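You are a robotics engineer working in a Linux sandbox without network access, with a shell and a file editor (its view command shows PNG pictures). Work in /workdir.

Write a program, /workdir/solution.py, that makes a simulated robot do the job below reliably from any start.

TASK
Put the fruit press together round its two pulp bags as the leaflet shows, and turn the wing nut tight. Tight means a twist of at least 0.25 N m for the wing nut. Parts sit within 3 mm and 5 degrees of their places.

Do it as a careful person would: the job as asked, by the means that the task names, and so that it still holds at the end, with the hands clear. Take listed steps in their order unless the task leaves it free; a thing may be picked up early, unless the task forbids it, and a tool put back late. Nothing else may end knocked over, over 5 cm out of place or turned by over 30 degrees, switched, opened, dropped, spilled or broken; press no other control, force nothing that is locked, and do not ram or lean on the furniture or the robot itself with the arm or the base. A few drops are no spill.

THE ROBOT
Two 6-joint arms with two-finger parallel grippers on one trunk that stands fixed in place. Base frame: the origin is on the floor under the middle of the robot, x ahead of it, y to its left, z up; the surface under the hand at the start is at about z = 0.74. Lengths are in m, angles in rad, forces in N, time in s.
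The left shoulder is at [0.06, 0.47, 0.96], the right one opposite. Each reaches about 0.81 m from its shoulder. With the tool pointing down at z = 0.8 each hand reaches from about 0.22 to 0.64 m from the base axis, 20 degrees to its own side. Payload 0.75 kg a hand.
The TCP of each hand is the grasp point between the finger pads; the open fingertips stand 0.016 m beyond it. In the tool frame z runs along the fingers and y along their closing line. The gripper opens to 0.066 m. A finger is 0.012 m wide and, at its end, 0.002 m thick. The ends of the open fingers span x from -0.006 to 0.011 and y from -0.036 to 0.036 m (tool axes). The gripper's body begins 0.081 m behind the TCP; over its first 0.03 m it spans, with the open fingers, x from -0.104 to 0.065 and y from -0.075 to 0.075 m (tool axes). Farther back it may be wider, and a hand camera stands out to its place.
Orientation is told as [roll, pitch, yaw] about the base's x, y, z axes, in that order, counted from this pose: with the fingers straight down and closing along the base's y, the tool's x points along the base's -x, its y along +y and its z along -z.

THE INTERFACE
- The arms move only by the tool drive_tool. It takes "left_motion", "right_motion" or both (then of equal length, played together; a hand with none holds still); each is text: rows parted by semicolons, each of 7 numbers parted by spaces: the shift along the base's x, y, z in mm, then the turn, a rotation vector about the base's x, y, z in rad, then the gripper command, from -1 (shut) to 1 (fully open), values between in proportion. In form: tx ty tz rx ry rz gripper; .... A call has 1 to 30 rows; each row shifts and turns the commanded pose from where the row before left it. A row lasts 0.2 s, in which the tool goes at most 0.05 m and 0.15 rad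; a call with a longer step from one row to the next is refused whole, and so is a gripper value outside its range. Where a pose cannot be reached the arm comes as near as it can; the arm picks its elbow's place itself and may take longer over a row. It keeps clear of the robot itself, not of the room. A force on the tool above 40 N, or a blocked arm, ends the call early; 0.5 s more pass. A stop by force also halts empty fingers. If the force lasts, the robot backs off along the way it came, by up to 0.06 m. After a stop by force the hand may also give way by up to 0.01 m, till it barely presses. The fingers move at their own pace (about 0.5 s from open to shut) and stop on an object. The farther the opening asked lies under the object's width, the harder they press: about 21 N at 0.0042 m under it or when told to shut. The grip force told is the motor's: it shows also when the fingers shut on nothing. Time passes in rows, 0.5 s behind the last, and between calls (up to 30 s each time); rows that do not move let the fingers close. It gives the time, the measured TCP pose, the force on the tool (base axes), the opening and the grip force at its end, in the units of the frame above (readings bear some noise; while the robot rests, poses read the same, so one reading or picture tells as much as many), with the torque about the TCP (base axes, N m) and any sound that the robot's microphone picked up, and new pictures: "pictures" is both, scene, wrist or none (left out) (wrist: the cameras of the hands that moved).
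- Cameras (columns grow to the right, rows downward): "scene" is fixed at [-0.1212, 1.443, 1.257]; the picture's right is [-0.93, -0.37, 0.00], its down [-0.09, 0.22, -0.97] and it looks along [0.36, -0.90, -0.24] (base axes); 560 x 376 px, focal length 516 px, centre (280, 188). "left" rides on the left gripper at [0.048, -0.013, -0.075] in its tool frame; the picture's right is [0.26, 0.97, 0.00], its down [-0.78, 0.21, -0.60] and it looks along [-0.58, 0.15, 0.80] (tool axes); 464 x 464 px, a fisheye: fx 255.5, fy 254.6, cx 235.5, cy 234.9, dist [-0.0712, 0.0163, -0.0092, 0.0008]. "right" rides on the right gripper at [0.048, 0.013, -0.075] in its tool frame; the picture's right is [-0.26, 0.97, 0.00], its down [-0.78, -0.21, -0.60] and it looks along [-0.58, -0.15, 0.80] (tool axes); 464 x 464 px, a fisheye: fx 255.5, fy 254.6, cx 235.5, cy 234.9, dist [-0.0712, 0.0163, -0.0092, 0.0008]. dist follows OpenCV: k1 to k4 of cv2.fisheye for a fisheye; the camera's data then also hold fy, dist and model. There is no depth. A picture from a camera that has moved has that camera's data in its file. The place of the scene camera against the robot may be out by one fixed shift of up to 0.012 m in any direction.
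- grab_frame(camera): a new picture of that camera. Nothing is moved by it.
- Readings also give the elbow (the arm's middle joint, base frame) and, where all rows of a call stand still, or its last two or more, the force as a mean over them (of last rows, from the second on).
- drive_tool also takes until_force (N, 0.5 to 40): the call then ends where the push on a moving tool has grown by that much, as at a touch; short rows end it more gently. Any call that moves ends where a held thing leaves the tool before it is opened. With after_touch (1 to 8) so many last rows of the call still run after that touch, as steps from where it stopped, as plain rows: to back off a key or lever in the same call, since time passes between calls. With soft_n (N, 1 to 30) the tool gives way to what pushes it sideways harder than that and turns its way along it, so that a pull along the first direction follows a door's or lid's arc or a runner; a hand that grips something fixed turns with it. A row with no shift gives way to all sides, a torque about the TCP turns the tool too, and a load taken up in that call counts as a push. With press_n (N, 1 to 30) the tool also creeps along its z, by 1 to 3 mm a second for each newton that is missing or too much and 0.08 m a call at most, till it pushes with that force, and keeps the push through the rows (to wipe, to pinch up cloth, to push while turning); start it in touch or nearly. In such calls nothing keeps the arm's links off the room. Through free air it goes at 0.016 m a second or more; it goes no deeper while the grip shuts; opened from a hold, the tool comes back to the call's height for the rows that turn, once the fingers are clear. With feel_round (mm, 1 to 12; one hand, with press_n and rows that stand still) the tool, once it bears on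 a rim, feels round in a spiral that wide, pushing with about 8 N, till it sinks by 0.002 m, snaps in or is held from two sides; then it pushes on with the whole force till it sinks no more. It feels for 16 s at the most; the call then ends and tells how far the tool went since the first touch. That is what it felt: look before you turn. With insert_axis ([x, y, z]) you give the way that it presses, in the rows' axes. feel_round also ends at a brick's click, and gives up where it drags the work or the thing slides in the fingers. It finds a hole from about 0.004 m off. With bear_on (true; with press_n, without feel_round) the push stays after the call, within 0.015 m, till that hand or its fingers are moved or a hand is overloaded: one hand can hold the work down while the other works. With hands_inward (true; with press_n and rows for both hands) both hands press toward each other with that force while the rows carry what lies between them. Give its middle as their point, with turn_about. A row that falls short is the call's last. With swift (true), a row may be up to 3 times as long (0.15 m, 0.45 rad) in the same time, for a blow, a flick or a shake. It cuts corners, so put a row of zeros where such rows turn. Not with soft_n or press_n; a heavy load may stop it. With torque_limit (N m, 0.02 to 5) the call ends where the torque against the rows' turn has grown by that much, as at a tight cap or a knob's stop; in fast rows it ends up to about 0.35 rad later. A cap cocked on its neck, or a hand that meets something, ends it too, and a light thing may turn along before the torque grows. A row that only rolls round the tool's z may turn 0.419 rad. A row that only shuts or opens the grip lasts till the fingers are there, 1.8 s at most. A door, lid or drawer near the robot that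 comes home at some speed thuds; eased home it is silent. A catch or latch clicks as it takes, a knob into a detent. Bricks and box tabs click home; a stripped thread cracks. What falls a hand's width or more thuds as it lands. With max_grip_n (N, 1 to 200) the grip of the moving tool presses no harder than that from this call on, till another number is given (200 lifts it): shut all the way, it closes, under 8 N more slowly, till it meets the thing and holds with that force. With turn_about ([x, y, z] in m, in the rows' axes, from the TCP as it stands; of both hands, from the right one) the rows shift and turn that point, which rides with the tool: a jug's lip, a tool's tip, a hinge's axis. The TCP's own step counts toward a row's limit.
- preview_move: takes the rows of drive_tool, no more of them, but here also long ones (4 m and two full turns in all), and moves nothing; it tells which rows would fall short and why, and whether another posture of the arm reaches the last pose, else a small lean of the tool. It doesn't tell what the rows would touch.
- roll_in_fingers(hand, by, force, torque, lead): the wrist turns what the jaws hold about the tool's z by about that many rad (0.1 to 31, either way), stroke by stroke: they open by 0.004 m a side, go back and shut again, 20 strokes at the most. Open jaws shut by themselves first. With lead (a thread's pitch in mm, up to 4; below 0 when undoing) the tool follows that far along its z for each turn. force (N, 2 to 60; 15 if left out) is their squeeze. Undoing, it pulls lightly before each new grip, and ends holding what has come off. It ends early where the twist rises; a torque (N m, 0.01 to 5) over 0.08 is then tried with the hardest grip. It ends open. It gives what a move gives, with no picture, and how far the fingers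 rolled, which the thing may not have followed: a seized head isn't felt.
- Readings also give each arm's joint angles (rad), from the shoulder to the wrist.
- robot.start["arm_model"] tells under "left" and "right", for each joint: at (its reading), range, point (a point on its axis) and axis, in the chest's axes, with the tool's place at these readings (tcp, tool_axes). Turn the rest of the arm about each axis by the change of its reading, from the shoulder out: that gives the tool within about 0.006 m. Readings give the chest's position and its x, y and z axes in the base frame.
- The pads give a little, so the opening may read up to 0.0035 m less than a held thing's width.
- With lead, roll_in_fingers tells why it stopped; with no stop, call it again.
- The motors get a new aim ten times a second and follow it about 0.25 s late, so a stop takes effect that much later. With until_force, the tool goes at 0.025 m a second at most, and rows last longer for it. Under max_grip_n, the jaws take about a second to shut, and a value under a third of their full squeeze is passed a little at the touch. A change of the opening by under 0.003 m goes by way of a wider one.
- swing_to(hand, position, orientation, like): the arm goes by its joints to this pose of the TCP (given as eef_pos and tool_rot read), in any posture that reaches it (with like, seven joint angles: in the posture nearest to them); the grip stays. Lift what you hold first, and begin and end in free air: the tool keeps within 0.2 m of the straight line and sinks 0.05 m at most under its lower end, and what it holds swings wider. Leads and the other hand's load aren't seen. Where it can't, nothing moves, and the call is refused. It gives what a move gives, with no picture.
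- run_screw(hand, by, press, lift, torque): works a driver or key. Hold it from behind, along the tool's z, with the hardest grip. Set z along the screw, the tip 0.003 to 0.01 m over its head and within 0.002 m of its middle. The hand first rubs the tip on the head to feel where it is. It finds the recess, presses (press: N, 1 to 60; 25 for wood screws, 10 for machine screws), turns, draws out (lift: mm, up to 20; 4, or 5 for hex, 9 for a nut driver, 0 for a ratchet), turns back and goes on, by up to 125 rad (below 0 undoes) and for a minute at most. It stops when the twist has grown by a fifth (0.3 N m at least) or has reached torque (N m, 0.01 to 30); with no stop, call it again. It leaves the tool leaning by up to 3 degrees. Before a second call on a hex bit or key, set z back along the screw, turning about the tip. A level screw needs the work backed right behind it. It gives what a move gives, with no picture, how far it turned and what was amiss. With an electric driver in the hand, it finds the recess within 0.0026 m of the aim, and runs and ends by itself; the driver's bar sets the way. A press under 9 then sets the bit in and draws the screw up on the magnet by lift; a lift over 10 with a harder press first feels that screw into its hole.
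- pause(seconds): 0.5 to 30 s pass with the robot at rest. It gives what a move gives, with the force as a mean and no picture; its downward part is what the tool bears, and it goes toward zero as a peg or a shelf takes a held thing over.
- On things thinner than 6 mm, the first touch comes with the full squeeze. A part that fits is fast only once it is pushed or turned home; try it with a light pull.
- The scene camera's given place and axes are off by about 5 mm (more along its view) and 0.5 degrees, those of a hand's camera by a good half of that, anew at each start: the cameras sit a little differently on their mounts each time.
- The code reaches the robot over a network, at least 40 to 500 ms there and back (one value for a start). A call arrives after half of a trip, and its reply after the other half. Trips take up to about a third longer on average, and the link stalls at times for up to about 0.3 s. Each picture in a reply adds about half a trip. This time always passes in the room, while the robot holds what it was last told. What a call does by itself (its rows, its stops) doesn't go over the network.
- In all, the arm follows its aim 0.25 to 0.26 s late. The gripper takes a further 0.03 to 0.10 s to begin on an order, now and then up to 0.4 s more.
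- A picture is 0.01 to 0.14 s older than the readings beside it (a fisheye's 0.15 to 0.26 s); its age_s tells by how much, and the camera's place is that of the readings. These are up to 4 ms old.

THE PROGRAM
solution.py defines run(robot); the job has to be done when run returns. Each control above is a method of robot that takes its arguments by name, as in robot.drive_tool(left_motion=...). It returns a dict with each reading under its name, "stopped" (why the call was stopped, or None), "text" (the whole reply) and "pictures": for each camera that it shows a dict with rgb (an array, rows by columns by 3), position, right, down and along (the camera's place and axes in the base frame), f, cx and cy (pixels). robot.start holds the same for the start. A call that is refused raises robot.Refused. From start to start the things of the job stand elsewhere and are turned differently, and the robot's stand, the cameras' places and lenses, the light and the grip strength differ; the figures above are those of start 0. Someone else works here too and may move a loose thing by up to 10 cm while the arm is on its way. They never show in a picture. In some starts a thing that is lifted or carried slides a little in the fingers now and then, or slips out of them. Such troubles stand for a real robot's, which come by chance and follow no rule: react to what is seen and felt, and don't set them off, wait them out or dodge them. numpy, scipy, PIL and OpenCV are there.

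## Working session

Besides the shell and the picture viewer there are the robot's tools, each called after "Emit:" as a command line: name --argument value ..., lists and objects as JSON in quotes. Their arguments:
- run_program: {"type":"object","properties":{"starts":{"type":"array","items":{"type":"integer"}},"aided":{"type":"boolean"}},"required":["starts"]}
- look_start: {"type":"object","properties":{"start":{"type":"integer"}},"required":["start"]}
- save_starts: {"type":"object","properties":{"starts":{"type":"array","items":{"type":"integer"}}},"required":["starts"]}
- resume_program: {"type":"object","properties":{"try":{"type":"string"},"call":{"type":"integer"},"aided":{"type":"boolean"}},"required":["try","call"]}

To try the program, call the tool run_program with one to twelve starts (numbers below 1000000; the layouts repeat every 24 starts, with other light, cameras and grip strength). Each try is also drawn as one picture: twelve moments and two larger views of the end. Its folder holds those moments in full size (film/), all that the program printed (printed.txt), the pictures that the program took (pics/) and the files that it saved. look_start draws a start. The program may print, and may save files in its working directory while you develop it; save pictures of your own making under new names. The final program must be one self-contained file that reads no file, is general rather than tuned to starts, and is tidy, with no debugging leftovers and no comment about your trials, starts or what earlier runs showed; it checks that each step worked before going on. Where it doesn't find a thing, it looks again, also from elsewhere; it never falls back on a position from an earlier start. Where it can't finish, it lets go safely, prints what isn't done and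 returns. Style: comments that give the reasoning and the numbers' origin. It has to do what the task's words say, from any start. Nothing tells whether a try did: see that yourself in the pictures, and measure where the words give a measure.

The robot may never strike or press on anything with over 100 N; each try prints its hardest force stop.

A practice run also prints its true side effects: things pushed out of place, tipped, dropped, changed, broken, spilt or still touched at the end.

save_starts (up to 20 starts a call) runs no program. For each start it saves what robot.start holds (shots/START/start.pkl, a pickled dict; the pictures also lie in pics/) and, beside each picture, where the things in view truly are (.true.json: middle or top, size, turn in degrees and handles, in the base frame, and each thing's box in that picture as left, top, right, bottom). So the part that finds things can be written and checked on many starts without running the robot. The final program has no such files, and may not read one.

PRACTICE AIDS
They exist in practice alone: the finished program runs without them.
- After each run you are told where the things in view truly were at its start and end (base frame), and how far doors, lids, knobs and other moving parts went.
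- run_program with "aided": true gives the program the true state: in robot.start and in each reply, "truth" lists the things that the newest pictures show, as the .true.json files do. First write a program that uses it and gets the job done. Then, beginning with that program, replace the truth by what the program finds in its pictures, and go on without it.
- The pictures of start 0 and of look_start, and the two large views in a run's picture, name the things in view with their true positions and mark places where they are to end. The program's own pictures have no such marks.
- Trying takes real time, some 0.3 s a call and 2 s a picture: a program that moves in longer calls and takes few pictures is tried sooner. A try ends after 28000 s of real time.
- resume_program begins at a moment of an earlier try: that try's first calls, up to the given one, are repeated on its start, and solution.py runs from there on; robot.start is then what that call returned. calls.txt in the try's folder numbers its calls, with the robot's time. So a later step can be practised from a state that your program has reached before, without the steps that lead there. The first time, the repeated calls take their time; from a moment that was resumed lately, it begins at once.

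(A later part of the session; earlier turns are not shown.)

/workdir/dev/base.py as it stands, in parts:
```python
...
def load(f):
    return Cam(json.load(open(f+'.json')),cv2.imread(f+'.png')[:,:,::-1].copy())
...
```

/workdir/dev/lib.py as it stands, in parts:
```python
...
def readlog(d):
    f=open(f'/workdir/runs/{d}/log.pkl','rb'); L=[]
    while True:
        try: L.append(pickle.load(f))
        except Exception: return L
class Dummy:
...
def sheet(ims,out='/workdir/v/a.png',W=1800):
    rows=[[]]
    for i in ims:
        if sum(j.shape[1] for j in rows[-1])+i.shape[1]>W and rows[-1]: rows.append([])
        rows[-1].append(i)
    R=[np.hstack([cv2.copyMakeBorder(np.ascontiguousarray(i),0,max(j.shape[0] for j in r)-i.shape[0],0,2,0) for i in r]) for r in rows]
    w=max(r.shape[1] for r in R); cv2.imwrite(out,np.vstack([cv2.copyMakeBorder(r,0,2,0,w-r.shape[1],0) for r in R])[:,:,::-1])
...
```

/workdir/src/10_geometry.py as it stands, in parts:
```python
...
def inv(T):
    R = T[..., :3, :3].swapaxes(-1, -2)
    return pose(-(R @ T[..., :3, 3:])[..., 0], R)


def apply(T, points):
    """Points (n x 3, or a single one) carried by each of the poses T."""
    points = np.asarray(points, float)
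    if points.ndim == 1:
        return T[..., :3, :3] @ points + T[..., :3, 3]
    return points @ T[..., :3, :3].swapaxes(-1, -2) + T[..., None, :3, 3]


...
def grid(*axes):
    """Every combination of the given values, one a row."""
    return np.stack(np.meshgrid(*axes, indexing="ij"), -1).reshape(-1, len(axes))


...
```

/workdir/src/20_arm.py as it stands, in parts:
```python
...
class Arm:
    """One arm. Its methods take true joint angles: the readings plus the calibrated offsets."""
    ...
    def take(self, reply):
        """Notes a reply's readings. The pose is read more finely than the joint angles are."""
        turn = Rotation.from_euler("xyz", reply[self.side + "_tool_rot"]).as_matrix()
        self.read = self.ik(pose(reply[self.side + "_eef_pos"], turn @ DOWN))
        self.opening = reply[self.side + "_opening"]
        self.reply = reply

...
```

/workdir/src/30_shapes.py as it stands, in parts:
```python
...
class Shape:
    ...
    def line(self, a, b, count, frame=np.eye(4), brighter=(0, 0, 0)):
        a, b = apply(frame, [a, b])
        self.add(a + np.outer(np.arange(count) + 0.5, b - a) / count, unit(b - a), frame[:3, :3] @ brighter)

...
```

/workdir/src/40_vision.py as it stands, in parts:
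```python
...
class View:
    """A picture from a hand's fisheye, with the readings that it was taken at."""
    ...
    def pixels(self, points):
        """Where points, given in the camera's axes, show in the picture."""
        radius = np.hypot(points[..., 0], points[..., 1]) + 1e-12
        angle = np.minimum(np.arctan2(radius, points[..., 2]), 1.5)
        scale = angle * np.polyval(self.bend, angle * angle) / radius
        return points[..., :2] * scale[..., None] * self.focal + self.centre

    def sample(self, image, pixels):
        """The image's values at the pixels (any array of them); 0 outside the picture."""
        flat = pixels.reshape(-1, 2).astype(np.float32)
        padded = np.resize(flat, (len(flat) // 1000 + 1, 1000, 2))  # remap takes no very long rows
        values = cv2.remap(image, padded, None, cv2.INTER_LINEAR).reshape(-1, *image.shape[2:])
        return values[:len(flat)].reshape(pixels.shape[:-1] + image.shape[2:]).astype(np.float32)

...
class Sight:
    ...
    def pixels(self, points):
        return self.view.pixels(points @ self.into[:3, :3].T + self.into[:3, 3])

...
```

```bash
cd /workdir && cat > dev/t.py <<'E'
exec(open('/workdir/dev/lib.py').read())
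L=readlog('011_start2')
arms=[Arm(Dummy(L[0][2]),h) for h in('left','right')]
for a,(o,m) in zip(arms,pickle.load(open('/workdir/dev/cal2.pkl','rb'))): a.offset,a.mount=o,m
V=[]
for n,kw,r in L[1:]:
    if n=='grab_frame':
        a=arms[kw['camera']=='right']; v=View(a,r['pictures'][a.side]); v.rt=arms[1].tool; v.ro=arms[1].opening; V.append(v)
    else:
        for a in arms: a.take(r)
print(len(V))
sheet([v.image[::-1,::-1] for v in V[0:14:2]+V[14:15]+V[20:32:3]+V[31:]],W=1900)
E
python dev/t.py
```

```text
34
```

View /workdir/v/a.png

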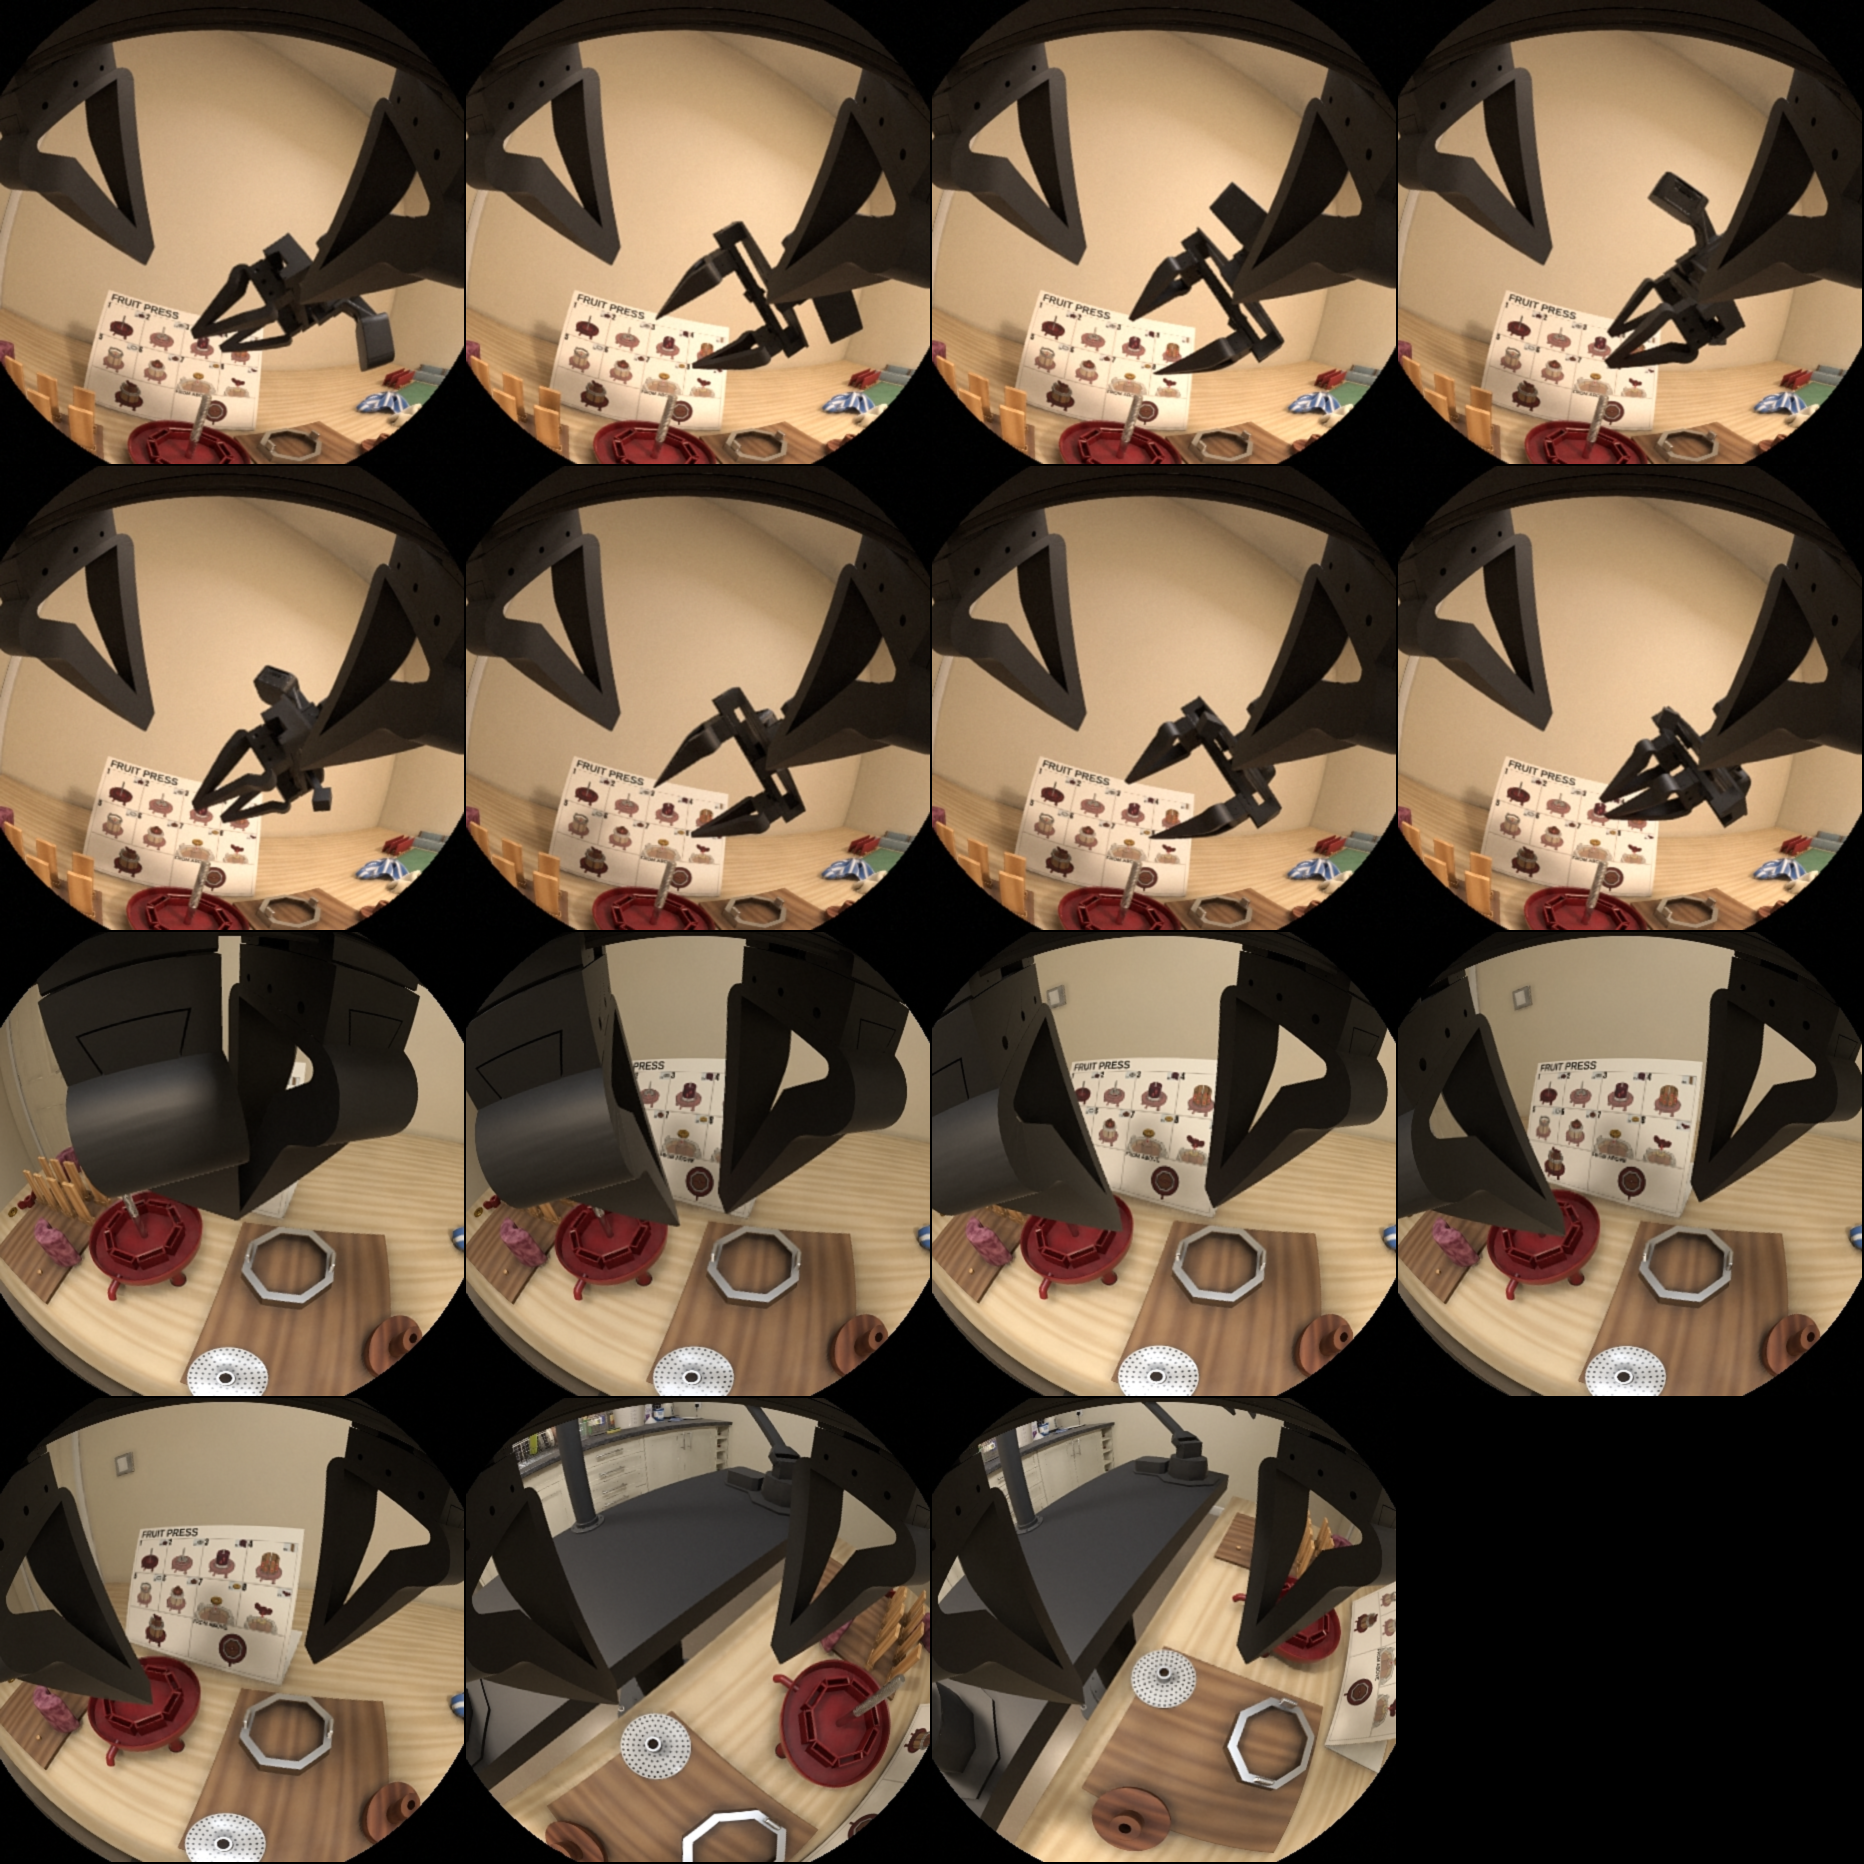

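```bash
cd /workdir && cat >> dev/t.py <<'E'
xs=np.arange(-.12,.08,.002);ys=np.arange(-.085,.086,.002);zs=np.arange(-.17,.03,.002)
P=grid(xs,ys,zs); votes=np.zeros(len(P),int)
for v in V[:14]:
    top=v.image.max(2).astype(int); br=((top>95)|((top-v.image.min(2)>0.5*top)&(top>45))).astype(np.uint8)*255
    u=v.pixels(apply(inv(v.camera)@v.rt,P)); votes+=v.sample(br,u)>200
occ=(votes<=1).reshape(len(xs),len(ys),len(zs))
def show(a,ha,va):
    im=cv2.resize((255-np.minimum(a,12)*15-(a>0)*50).astype(np.uint8),None,fx=8,fy=8,interpolation=cv2.INTER_NEAREST); im=np.dstack([im]*3)
    for t in np.arange(-.2,.2,.01):
        X=int((t-ha[0])/.002*8+4);Y=int((t-va[0])/.002*8+4); c=(255,0,0) if abs(t)<1e-6 else (0,160,255) if round(t*100)%5==0 else (160,220,160)
        cv2.line(im,(X,0),(X,2000),c,1);cv2.line(im,(0,Y),(2000,Y),c,1)
    return im
sheet([show(occ.sum(1).T,xs,zs),show(occ.sum(0).T,ys,zs)])
for k in range(0,len(zs),2):
    s=occ[:,:,k]
    if s.any() and zs[k]>-.09:
        o=[]
        for h in (ys<0,ys>0):
            i,j=np.nonzero(s&h)
            o.append('x %.0f..%.0f y %.0f..%.0f'%(xs[i].min()*1e3,xs[i].max()*1e3,ys[j].min()*1e3,ys[j].max()*1e3) if len(i) else '')
        print('%.0f'%(zs[k]*1e3),o)
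E
python dev/t.py
```

```text
34
-90 ['x -38..56 y -77..-1', 'x -38..56 y 1..77']
-86 ['x -32..62 y -77..-1', 'x -36..62 y 1..77']
-82 ['x -28..60 y -79..-1', 'x -28..64 y 1..77']
-78 ['x -34..60 y -77..-1', 'x -34..60 y 1..77']
-74 ['x -26..24 y -71..-1', 'x -22..56 y 1..73']
-70 ['x -22..24 y -63..-39', 'x -22..22 y 39..65']
-66 ['x -22..24 y -63..-39', 'x -22..22 y 39..63']
-62 ['x -22..24 y -63..-39', 'x -22..22 y 39..65']
-58 ['x -24..24 y -63..-37', 'x -24..24 y 39..63']
-54 ['x -26..-14 y -59..-43', 'x -26..28 y 41..57']
-50 ['x -28..32 y -59..-39', 'x -26..30 y 41..59']
-46 ['x -26..30 y -59..-39', 'x -26..30 y 39..59']
-42 ['x -26..28 y -59..-37', 'x -24..28 y 39..59']
-38 ['x -26..24 y -59..-37', 'x -22..24 y 39..59']
-34 ['x -24..22 y -57..-37', 'x -22..22 y 39..57']
-30 ['x -22..22 y -55..-37', 'x -22..20 y 39..55']
-26 ['x -20..20 y -53..-37', 'x -18..20 y 39..53']
-22 ['x -18..18 y -51..-37', 'x -18..18 y 37..51']
-18 ['x -16..16 y -51..-35', 'x -14..16 y 37..49']
-14 ['x -14..16 y -49..-35', 'x -12..16 y 37..49']
-10 ['x -10..16 y -47..-35', 'x -10..14 y 35..47']
-6 ['x -8..12 y -45..-35', 'x -8..14 y 35..47']
-2 ['x -6..12 y -43..-35', 'x -6..12 y 35..45']
2 ['x -4..10 y -43..-35', 'x -4..10 y 37..41']
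6 ['x -2..8 y -39..-35', 'x -2..8 y 35..39']
10 ['', 'x 0..4 y 35..37']
```

View /workdir/v/a.png

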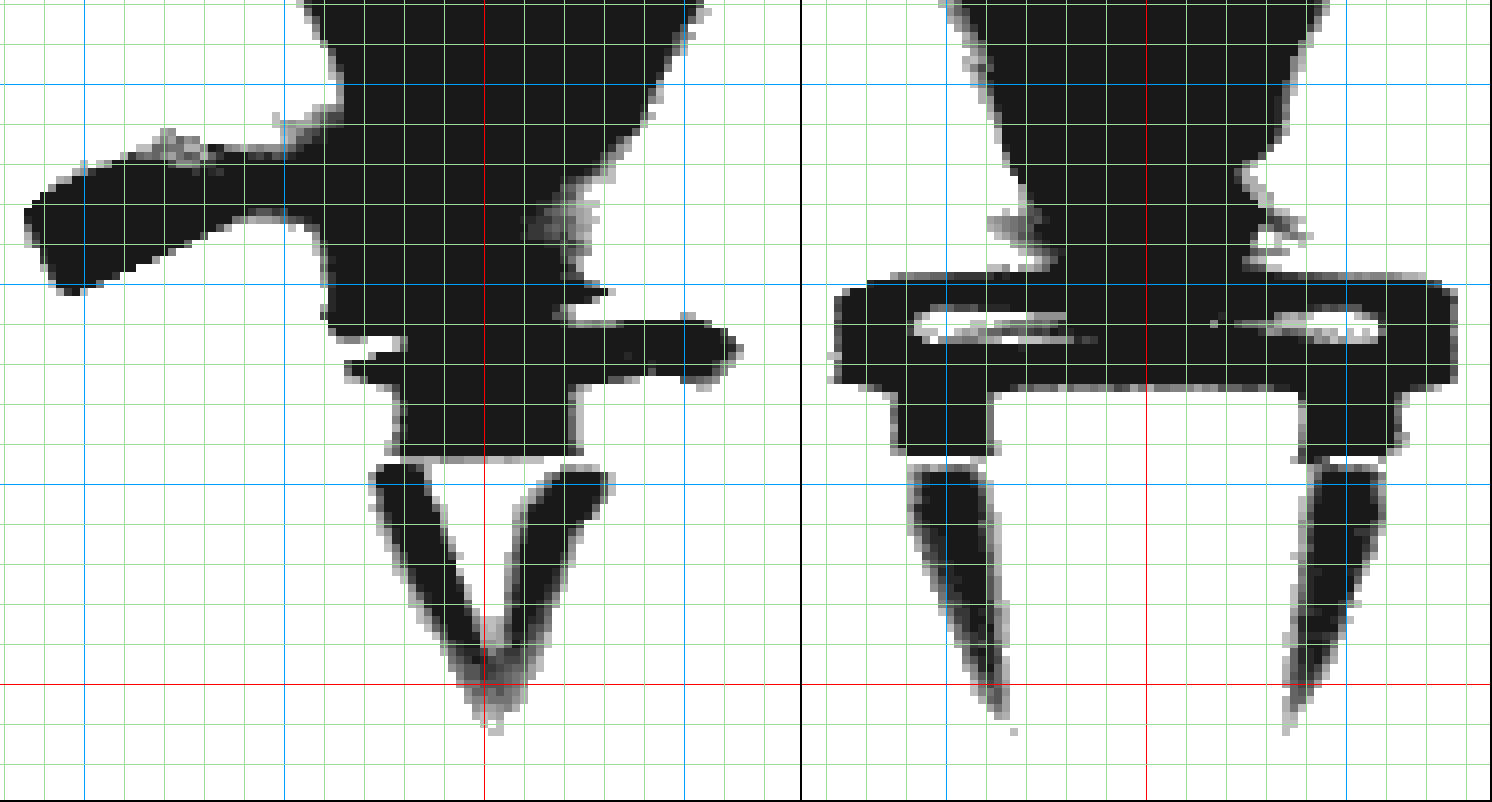

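```bash
cd /workdir && head -10 dev/t.py > dev/t0.py && cp dev/t0.py dev/t.py && cat >> dev/t.py <<'E'
SEC=np.array([[0.016,-0.003,0.009,0.000,0.003],[0.000,-0.007,0.013,0.001,0.010],[-0.040,-0.025,0.027,0.004,0.026],[-0.048,-0.028,0.033,0.005,0.027],[-0.056,-0.028,0.031,0.005,0.029],[-0.058,-0.024,0.023,0.005,0.030],[-0.081,-0.023,0.023,0.005,0.031]])
def wire(op):
    out=[]
    for s in (1,-1):
        C=np.array([[[x0,y0,z],[x1,y0,z],[x1,y1,z],[x0,y1,z]] for z,x0,x1,y0,y1 in SEC]); C[...,1]=s*(C[...,1]+op/2)
        for i in range(len(C)):
            for k in range(4):
                out.append(np.linspace(C[i,k],C[i,(k+1)%4],20))
                if i: out.append(np.linspace(C[i,k],C[i-1,k],20))
    return out
ims=[]
for v in [V[0],V[21],V[25],V[31]]:
    im=cv2.resize((255*(v.image/255.)**.5).astype(np.uint8),None,fx=2,fy=2)
    for w in wire(v.opening):
        u=(v.pixels(apply(inv(v.arm.mount),w))+.5)*2-.5; cv2.polylines(im,[(u*16).astype(np.int32)],False,(0,255,255),1,cv2.LINE_AA,4)
    ims.append(im[::-1,::-1][:700]); print(v.opening)
for a in arms: print(a.mount[:3,3],a.told_mount[:3,3])
sheet(ims,W=1900)
E
python dev/t.py
```

```text
0.066
0.006
0.0299
0.066
[ 0.0479 -0.014  -0.0804] [ 0.0485 -0.0119 -0.0741]
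[ 0.0451  0.0134 -0.0754] [ 0.0485  0.0133 -0.0757]
```

View /workdir/v/a.png

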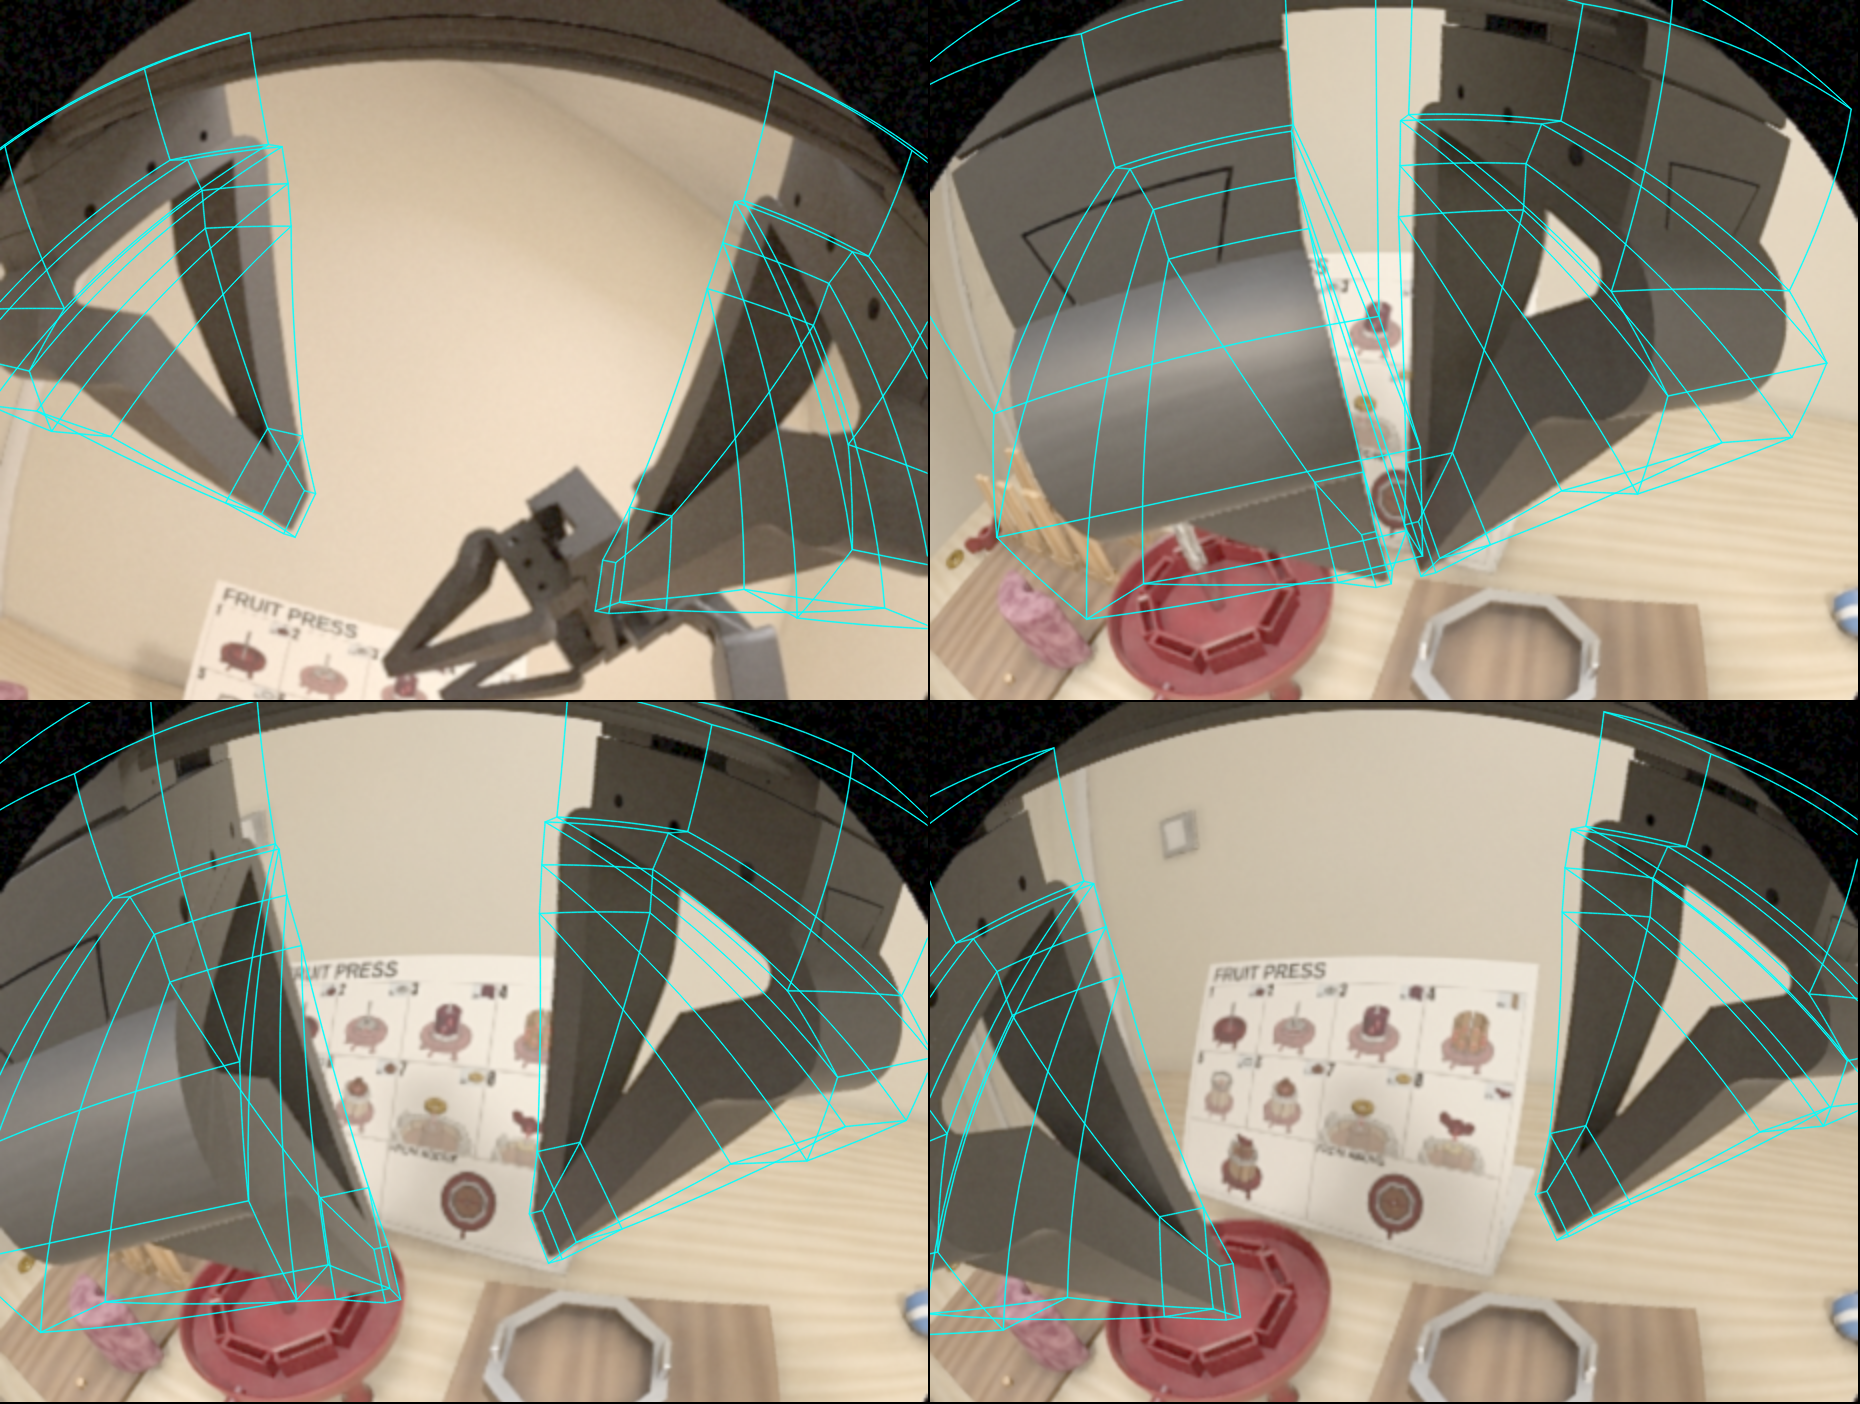

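```bash
cd /workdir && cat dev/m_parts.py; python - <<'E'
import pickle
for n in ['screen','plate','washer','nut','hoop','bag']:
    try:
        d=pickle.load(open(f'/workdir/dev/{n}.pkl','rb')); print(n,str(d)[:700])
    except Exception as e: print(n,e)
E
ls runs/005_start2/pics | head -80 | tr '\n' ' '; cat shots/2/pics/000_scene.true.json | head -c 1500; cat dev/mont.py
```

```text
exec(open('/workdir/dev/base.py').read())
def screen(p):
    s=Shape(); s.tube(0,0.0525,0,p['t'],sil=0,n=64); s.tube(p['ri'],p['ro'],p['t'],p['h'],n=24,sil=6); return s
def plate(p):
    s=Shape(); s.tube(0,0.0545,0,p['t'],sil=3,n=64); s.tube(p['ri'],p['ro'],p['t'],p['h'],n=32,sil=8); return s
def washer(p):
    s=Shape(); s.tube(p['ri'],0.021,0,p['h'],sil=2,n=40); return s
def nut(p):
    s=Shape(); s.tube(p['ri'],0.016,0,p['h'],sil=5,n=32); return s
def hoop(p):
    s=Shape(); tn=np.tan(np.pi/8); A=0.073
    for k in range(8):
        T=pose(R=rz(k*np.pi/4)); s.solid([p['a1'],-A*tn,0],[A,A*tn,p['h']],T); s.solid([p['a0'],-A*tn,p['h']-p['t']],[A,A*tn,p['h']],T)
        for a,z in((A,0),(A,p['h']),(p['a0'],p['h']),(p['a1'],0)): s.seg([a,-a*tn,z],[a,a*tn,z],T,10)
        s.seg([A,A*tn,0],[A,A*tn,p['h']],T,4)
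    for k in (0,1): s.box([p['l0'],-p['lw'],p['h']],[p['l1'],p['lw'],p['lh']],pose(R=rz(k*np.pi)),n=(2,6,5))
    return s
def bag(p):
    s=Shape(); g=p['g']; s.solid([-9,g,0],[9,9,p['h']],ri=p['ri'],ro=p['ro']); s.cyl.append((np.eye(4),p['ro'],0,p['h'],16))
    for z in(0,p['h']):
        for r,n in((p['ro'],32),(p['ri'],8)): a=np.arcsin(g/r); s.arc(r,z,a0=a,a1=np.pi-a,n=n)
        for k in(1,-1): s.seg([k*p['ri'],g,z],[k*p['ro'],g,z],n=8)
    for k in(1,-1): s.seg([k*p['ro'],g,0],[k*p['ro'],g,p['h']],n=12)
    return s
d='/workdir/runs/005_start2/pics/'
J=dict(screen=(screen,dict(t=.002,ri=.008,ro=.011,h=.022),['002_right','003_right','005_right'],pose([.277,-.183,.75])),
 plate=(plate,dict(t=.016,ri=.0075,ro=.018,h=.05),['010_right','011_right','012_right'],pose([.337,-.412,.749],rx(10*DEG))),
 washer=(washer,dict(ri=.008,h=.006),['045_left','046_left','043_left','040_left'],pose([.393,.544,.74])),
 nut=(nut,dict(ri=.0075,h=.024),['040_left','042_left','043_left','051_left'],pose([.455,.484,.74],rz(-8*DEG))),
 hoop=(hoop,dict(a0=.061,a1=.07,h=.022,t=.003,l0=.064,l1=.07,lw=.013,lh=.041),['016_right','017_right','020_right','021_right','025_right','028_right'],pose([.48,-.225,.75],rz(-90*DEG))),
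 bag=(bag,dict(g=.003,ri=.0135,ro=.052,h=.08),['055_left','056_left'],pose([.365+.0265*np.sin(84*DEG),.196-.0265*np.cos(84*DEG),.75],rz(84*DEG))))
if __name__=='__main__':
  ims=[];out={}
  for k in sys.argv[1:]:
    f,par,fs,W=J[k]; cams=[load(d+x) for x in fs]
    Ts=[coarse(f(par),c,inv(c.T)@W,36) for c in cams]; print(k)
    par,Ts=bundle(f,par,[q for q in par if not (k=='bag' and q=='h')],cams,Ts,sig=(5,4,3,2,2,2,1.5,1.5,1,1,0.8,.8),prior=(0.01,0.04))
    pickle.dump((par,Ts),open(f'/workdir/dev/{k}.pkl','wb'))
    ims+=[overlay(c,[(f(par),T)],S=2.2 if k not in('washer','nut') else 3) for c,T in zip(cams,Ts)][:3]
  sheet(ims,'/workdir/v/a.png')
screen ({'t': np.float64(1.815466414025448e-05), 'ri': np.float64(0.007942169065009448), 'ro': np.float64(0.007933905504151916), 'h': np.float64(0.019292670673211727)}, [array([[-0.61831897,  0.78476761, -0.04267842,  0.00392414],
       [ 0.63113372,  0.52816477,  0.56807764, -0.08129303],
       [ 0.46835017,  0.32431739, -0.8218676 ,  0.16407199],
       [ 0.        ,  0.        ,  0.        ,  1.        ]]), array([[-0.61179633,  0.78913549,  0.05450169,  0.00562029],
       [ 0.63304575,  0.44714065,  0.63191639, -0.06908502],
       [ 0.47429772,  0.42110619, -0.77311787,  0.13022643],
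       [ 0.        ,  0.        ,  0.        ,  1.        ]]), array([[-0.62982786,  0.76549936,  0.13163435
plate ({'t': np.float64(0.017697046796789597), 'ri': np.float64(0.007859573074556089), 'ro': np.float64(0.01980988355004959), 'h': np.float64(0.052967513663641094)}, [array([[ 0.07030133,  0.9897028 , -0.124684  ,  0.00451633],
       [ 0.78973487,  0.02114003,  0.61308395, -0.10274968],
       [ 0.60940672, -0.14156792, -0.78011664,  0.19247524],
       [ 0.        ,  0.        ,  0.        ,  1.        ]]), array([[-0.59510033,  0.80358254, -0.01052177,  0.01111522],
       [ 0.39063278,  0.3006788 ,  0.87005649, -0.10613577],
       [ 0.70232587,  0.51366075, -0.49283973,  0.16057157],
       [ 0.        ,  0.        ,  0.        ,  1.        ]]), array([[ 0.7917431 ,  0.61052818,  0.01995491, 
washer ({'ri': np.float64(0.007898190406804988), 'h': np.float64(0.00550117459456408)}, [array([[-0.24785473,  0.96879533, -0.00190668, -0.0049797 ],
       [ 0.70753247,  0.18235745,  0.68274707, -0.05850134],
       [ 0.66178987,  0.16787306, -0.73065232,  0.12683252],
       [ 0.        ,  0.        ,  0.        ,  1.        ]]), array([[-0.18909097,  0.96607194, -0.17592504, -0.00697258],
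       [ 0.28014494,  0.22478474,  0.93326879, -0.05688588],
       [ 0.94115005,  0.12718819, -0.31314493,  0.13697748],
       [ 0.        ,  0.        ,  0.        ,  1.        ]]), array([[-0.06375213,  0.98036422, -0.18660563,  0.05546717],
       [ 0.2274929 ,  0.19633931,  0.95378082, -0.07628052],
    
nut ({'ri': np.float64(0.007624934551861988), 'h': np.float64(0.026220143339452186)}, [array([[-0.37007012,  0.92585375,  0.07643908, -0.00573461],
       [ 0.83922959,  0.29788692,  0.45492536, -0.07944732],
       [ 0.39842415,  0.23250422, -0.88724291,  0.15676691],
       [ 0.        ,  0.        ,  0.        ,  1.        ]]), array([[ 0.75621916,  0.62150272, -0.20461417,  0.00492893],
       [ 0.34183714, -0.10861476,  0.93346141, -0.08002555],
       [ 0.55792468, -0.77584612, -0.29458927,  0.15045737],
       [ 0.        ,  0.        ,  0.        ,  1.        ]]), array([[-0.15673371,  0.96775237, -0.19720522, -0.00746055],
       [ 0.20353416,  0.22703643,  0.95238034, -0.07686669],
   
hoop ({'a0': np.float64(0.05952734380289222), 'a1': np.float64(0.07277083442197411), 'h': np.float64(0.026230444018496467), 't': np.float64(0.003), 'l0': np.float64(0.06406813808417233), 'l1': np.float64(0.07062549079248112), 'lw': np.float64(0.013060512515123763), 'lh': np.float64(0.04493551901691206)}, [array([[-0.97505442, -0.21991408, -0.03011107,  0.02058931],
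       [-0.1927744 ,  0.77174688,  0.60600725, -0.09836259],
       [-0.1100314 ,  0.59669469, -0.79488901,  0.2054798 ],
       [ 0.        ,  0.        ,  0.        ,  1.        ]]), array([[-0.95487826,  0.29404655,  0.04176288,  0.03172302],
       [ 0.17876877,  0.45675911,  0.87144297, -0.11251731],
       [ 0.23716922,  0.839587
bag ({'g': np.float64(-5.895469404863009e-05), 'ri': np.float64(0.013113967198615982), 'ro': np.float64(0.05209890328280628), 'h': 0.08}, [array([[ 0.91943992, -0.35652065, -0.16590134,  0.03246959],
       [-0.16698364, -0.73595241,  0.65611776, -0.09320713],
       [-0.35601502, -0.57555805, -0.73619714,  0.22668307],
       [ 0.        ,  0.        ,  0.        ,  1.        ]]), array([[ 0.90409423, -0.36174879, -0.2274894 ,  0.02295282],
       [ 0.13995147, -0.25234   ,  0.95746442, -0.13011433],
       [-0.40376627, -0.89747553, -0.17751187,  0.20637746],
       [ 0.        ,  0.        ,  0.        ,  1.        ]])])
000_left.json 000_left.png 000_right.json 000_right.png 000_scene.json 000_scene.png 002_right.json 002_right.png 003_right.json 003_right.png 005_right.json 005_right.png 006_right.json 006_right.png 010_right.json 010_right.png 011_right.json 011_right.png 012_right.json 012_right.png 016_right.json 016_right.png 017_right.json 017_right.png 019_right.json 019_right.png 020_right.json 020_right.png 021_right.json 021_right.png 025_right.json 025_right.png 026_right.json 026_right.png 028_right.json 028_right.png 031_right.json 031_right.png 037_left.json 037_left.png 040_left.json 040_left.png 042_left.json 042_left.png 043_left.json 043_left.png 045_left.json 045_left.png 046_left.json 046_left.png 047_left.json 047_left.png 051_left.json 051_left.png 055_left.json 055_left.png 056_left.json 056_left.png 060_left.json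 060_left.png 061_left.json 061_left.png 064_left.json 064_left.png 065_left.json 065_left.png 069_right.json 069_right.png 071_right.json 071_right.png 072_right.json 072_right.png 072_scene.json 072_scene.png 073_right.json 073_right.png 073_scene.json 073_scene.png 074_right.json 074_right.png {"time_s": 0.0, "things": [{"name": "press pan", "centre": [0.45, 0.02, 0.84], "size": [0.21, 0.241, 0.2], "yaw": -90.0, "tilt": 0, "foot_top_z": [0.74, 0.94], "box": [222, 87, 316, 176]}, {"name": "drain screen", "centre": [0.277, -0.183, 0.761], "size": [0.105, 0.105, 0.022], "yaw": -133.0, "tilt": 0, "foot_top_z": [0.75, 0.772], "box": [320, 117, 355, 133]}, {"name": "pulp bag", "centre": [0.623, 0.427, 0.78], "size": [0.103, 0.049, 0.08], "yaw": 0.0, "tilt": 0, "foot_top_z": [0.74, 0.82], "box": [113, 216, 174, 267]}, {"name": "pulp bag", "centre": [0.365, 0.196, 0.79], "size": [0.103, 0.049, 0.08], "yaw": 84.0, "tilt": 0, "foot_top_z": [0.75, 0.83], "box": [280, 153, 308, 206]}, {"name": "stave", "centre": [0.54, 0.418, 0.805], "size": [0.04, 0.009, 0.11], "yaw": -90.0, "tilt": 0, "foot_top_z": [0.75, 0.86], "box": [174, 200, 193, 259]}, {"name": "stave", "centre": [0.54, 0.346, 0.805], "size": [0.04, 0.009, 0.11], "yaw": -90.0, "tilt": 0, "foot_top_z": [0.75, 0.86], "box": [188, 179, 204, 233]}, {"name": "stave", "centre": [0.54, 0.274, 0.805], "size": [0.04, 0.009, 0.11], "yaw": -90.0, "tilt": 0, "foot_top_z": [0.75, 0.86], "box": [199, 160, 213, 211]}, {"name": "stave", "centre": [0.54, 0.202, 0.805], "size": [0.04, 0.009, 0.11], "yaw": -90.0, "tilt": 0, "foot_top_z": [0.75, 0.86], "box": [209, 143, 221, 191]}, {"name": "stave", "centre": [0.475, 0.418, 0.805], "size": [0.04, 0.009, 0.11], "yaw": -90.0, "tilt": 0, "foot_top_z": [0.75, 0.86], "box": [213, 203, 227, 262import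 sys,cv2,numpy as np,os
# usage: mont.py out cols scale rot180 files...
out,cols,sc,rot=sys.argv[1],int(sys.argv[2]),float(sys.argv[3]),int(sys.argv[4])
ims=[]
for f in sys.argv[5:]:
    im=cv2.imread(f)
    if rot and 'scene' not in f: im=im[::-1,::-1].copy()
    im=cv2.resize(im,None,fx=sc,fy=sc,interpolation=cv2.INTER_CUBIC if sc>1 else cv2.INTER_AREA)
    cv2.putText(im,os.path.basename(f)[:-4],(3,14),0,0.5,(0,255,255),1)
    ims.append(im)
H=max(i.shape[0] for i in ims);W=max(i.shape[1] for i in ims)
ims=[cv2.copyMakeBorder(i,0,H-i.shape[0],0,W-i.shape[1],0) for i in ims]
while len(ims)%cols: ims.append(ims[0]*0)
cv2.imwrite(out,np.vstack([np.hstack(ims[i:i+cols]) for i in range(0,len(ims),cols)]))
```

```bash
cd /workdir && python - <<'E'
import cv2,numpy as np
exec(open('/workdir/dev/lib.py').read())
d='runs/005_start2/pics/'
ims=[]
for n in ['003_right','011_right','017_right','020_right','025_right','028_right','040_left','042_left','043_left','051_left','055_left','056_left','060_left','061_left','064_left','065_left']:
    im=cv2.imread(d+n+'.png')[::-1,::-1,::-1][170:464,70:400]
    ims.append(cv2.resize((255*(im/255.)**.75).astype(np.uint8),None,fx=1.4,fy=1.4,interpolation=cv2.INTER_CUBIC))
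sheet(ims,W=1900)
E
```

```text
(no output)
```

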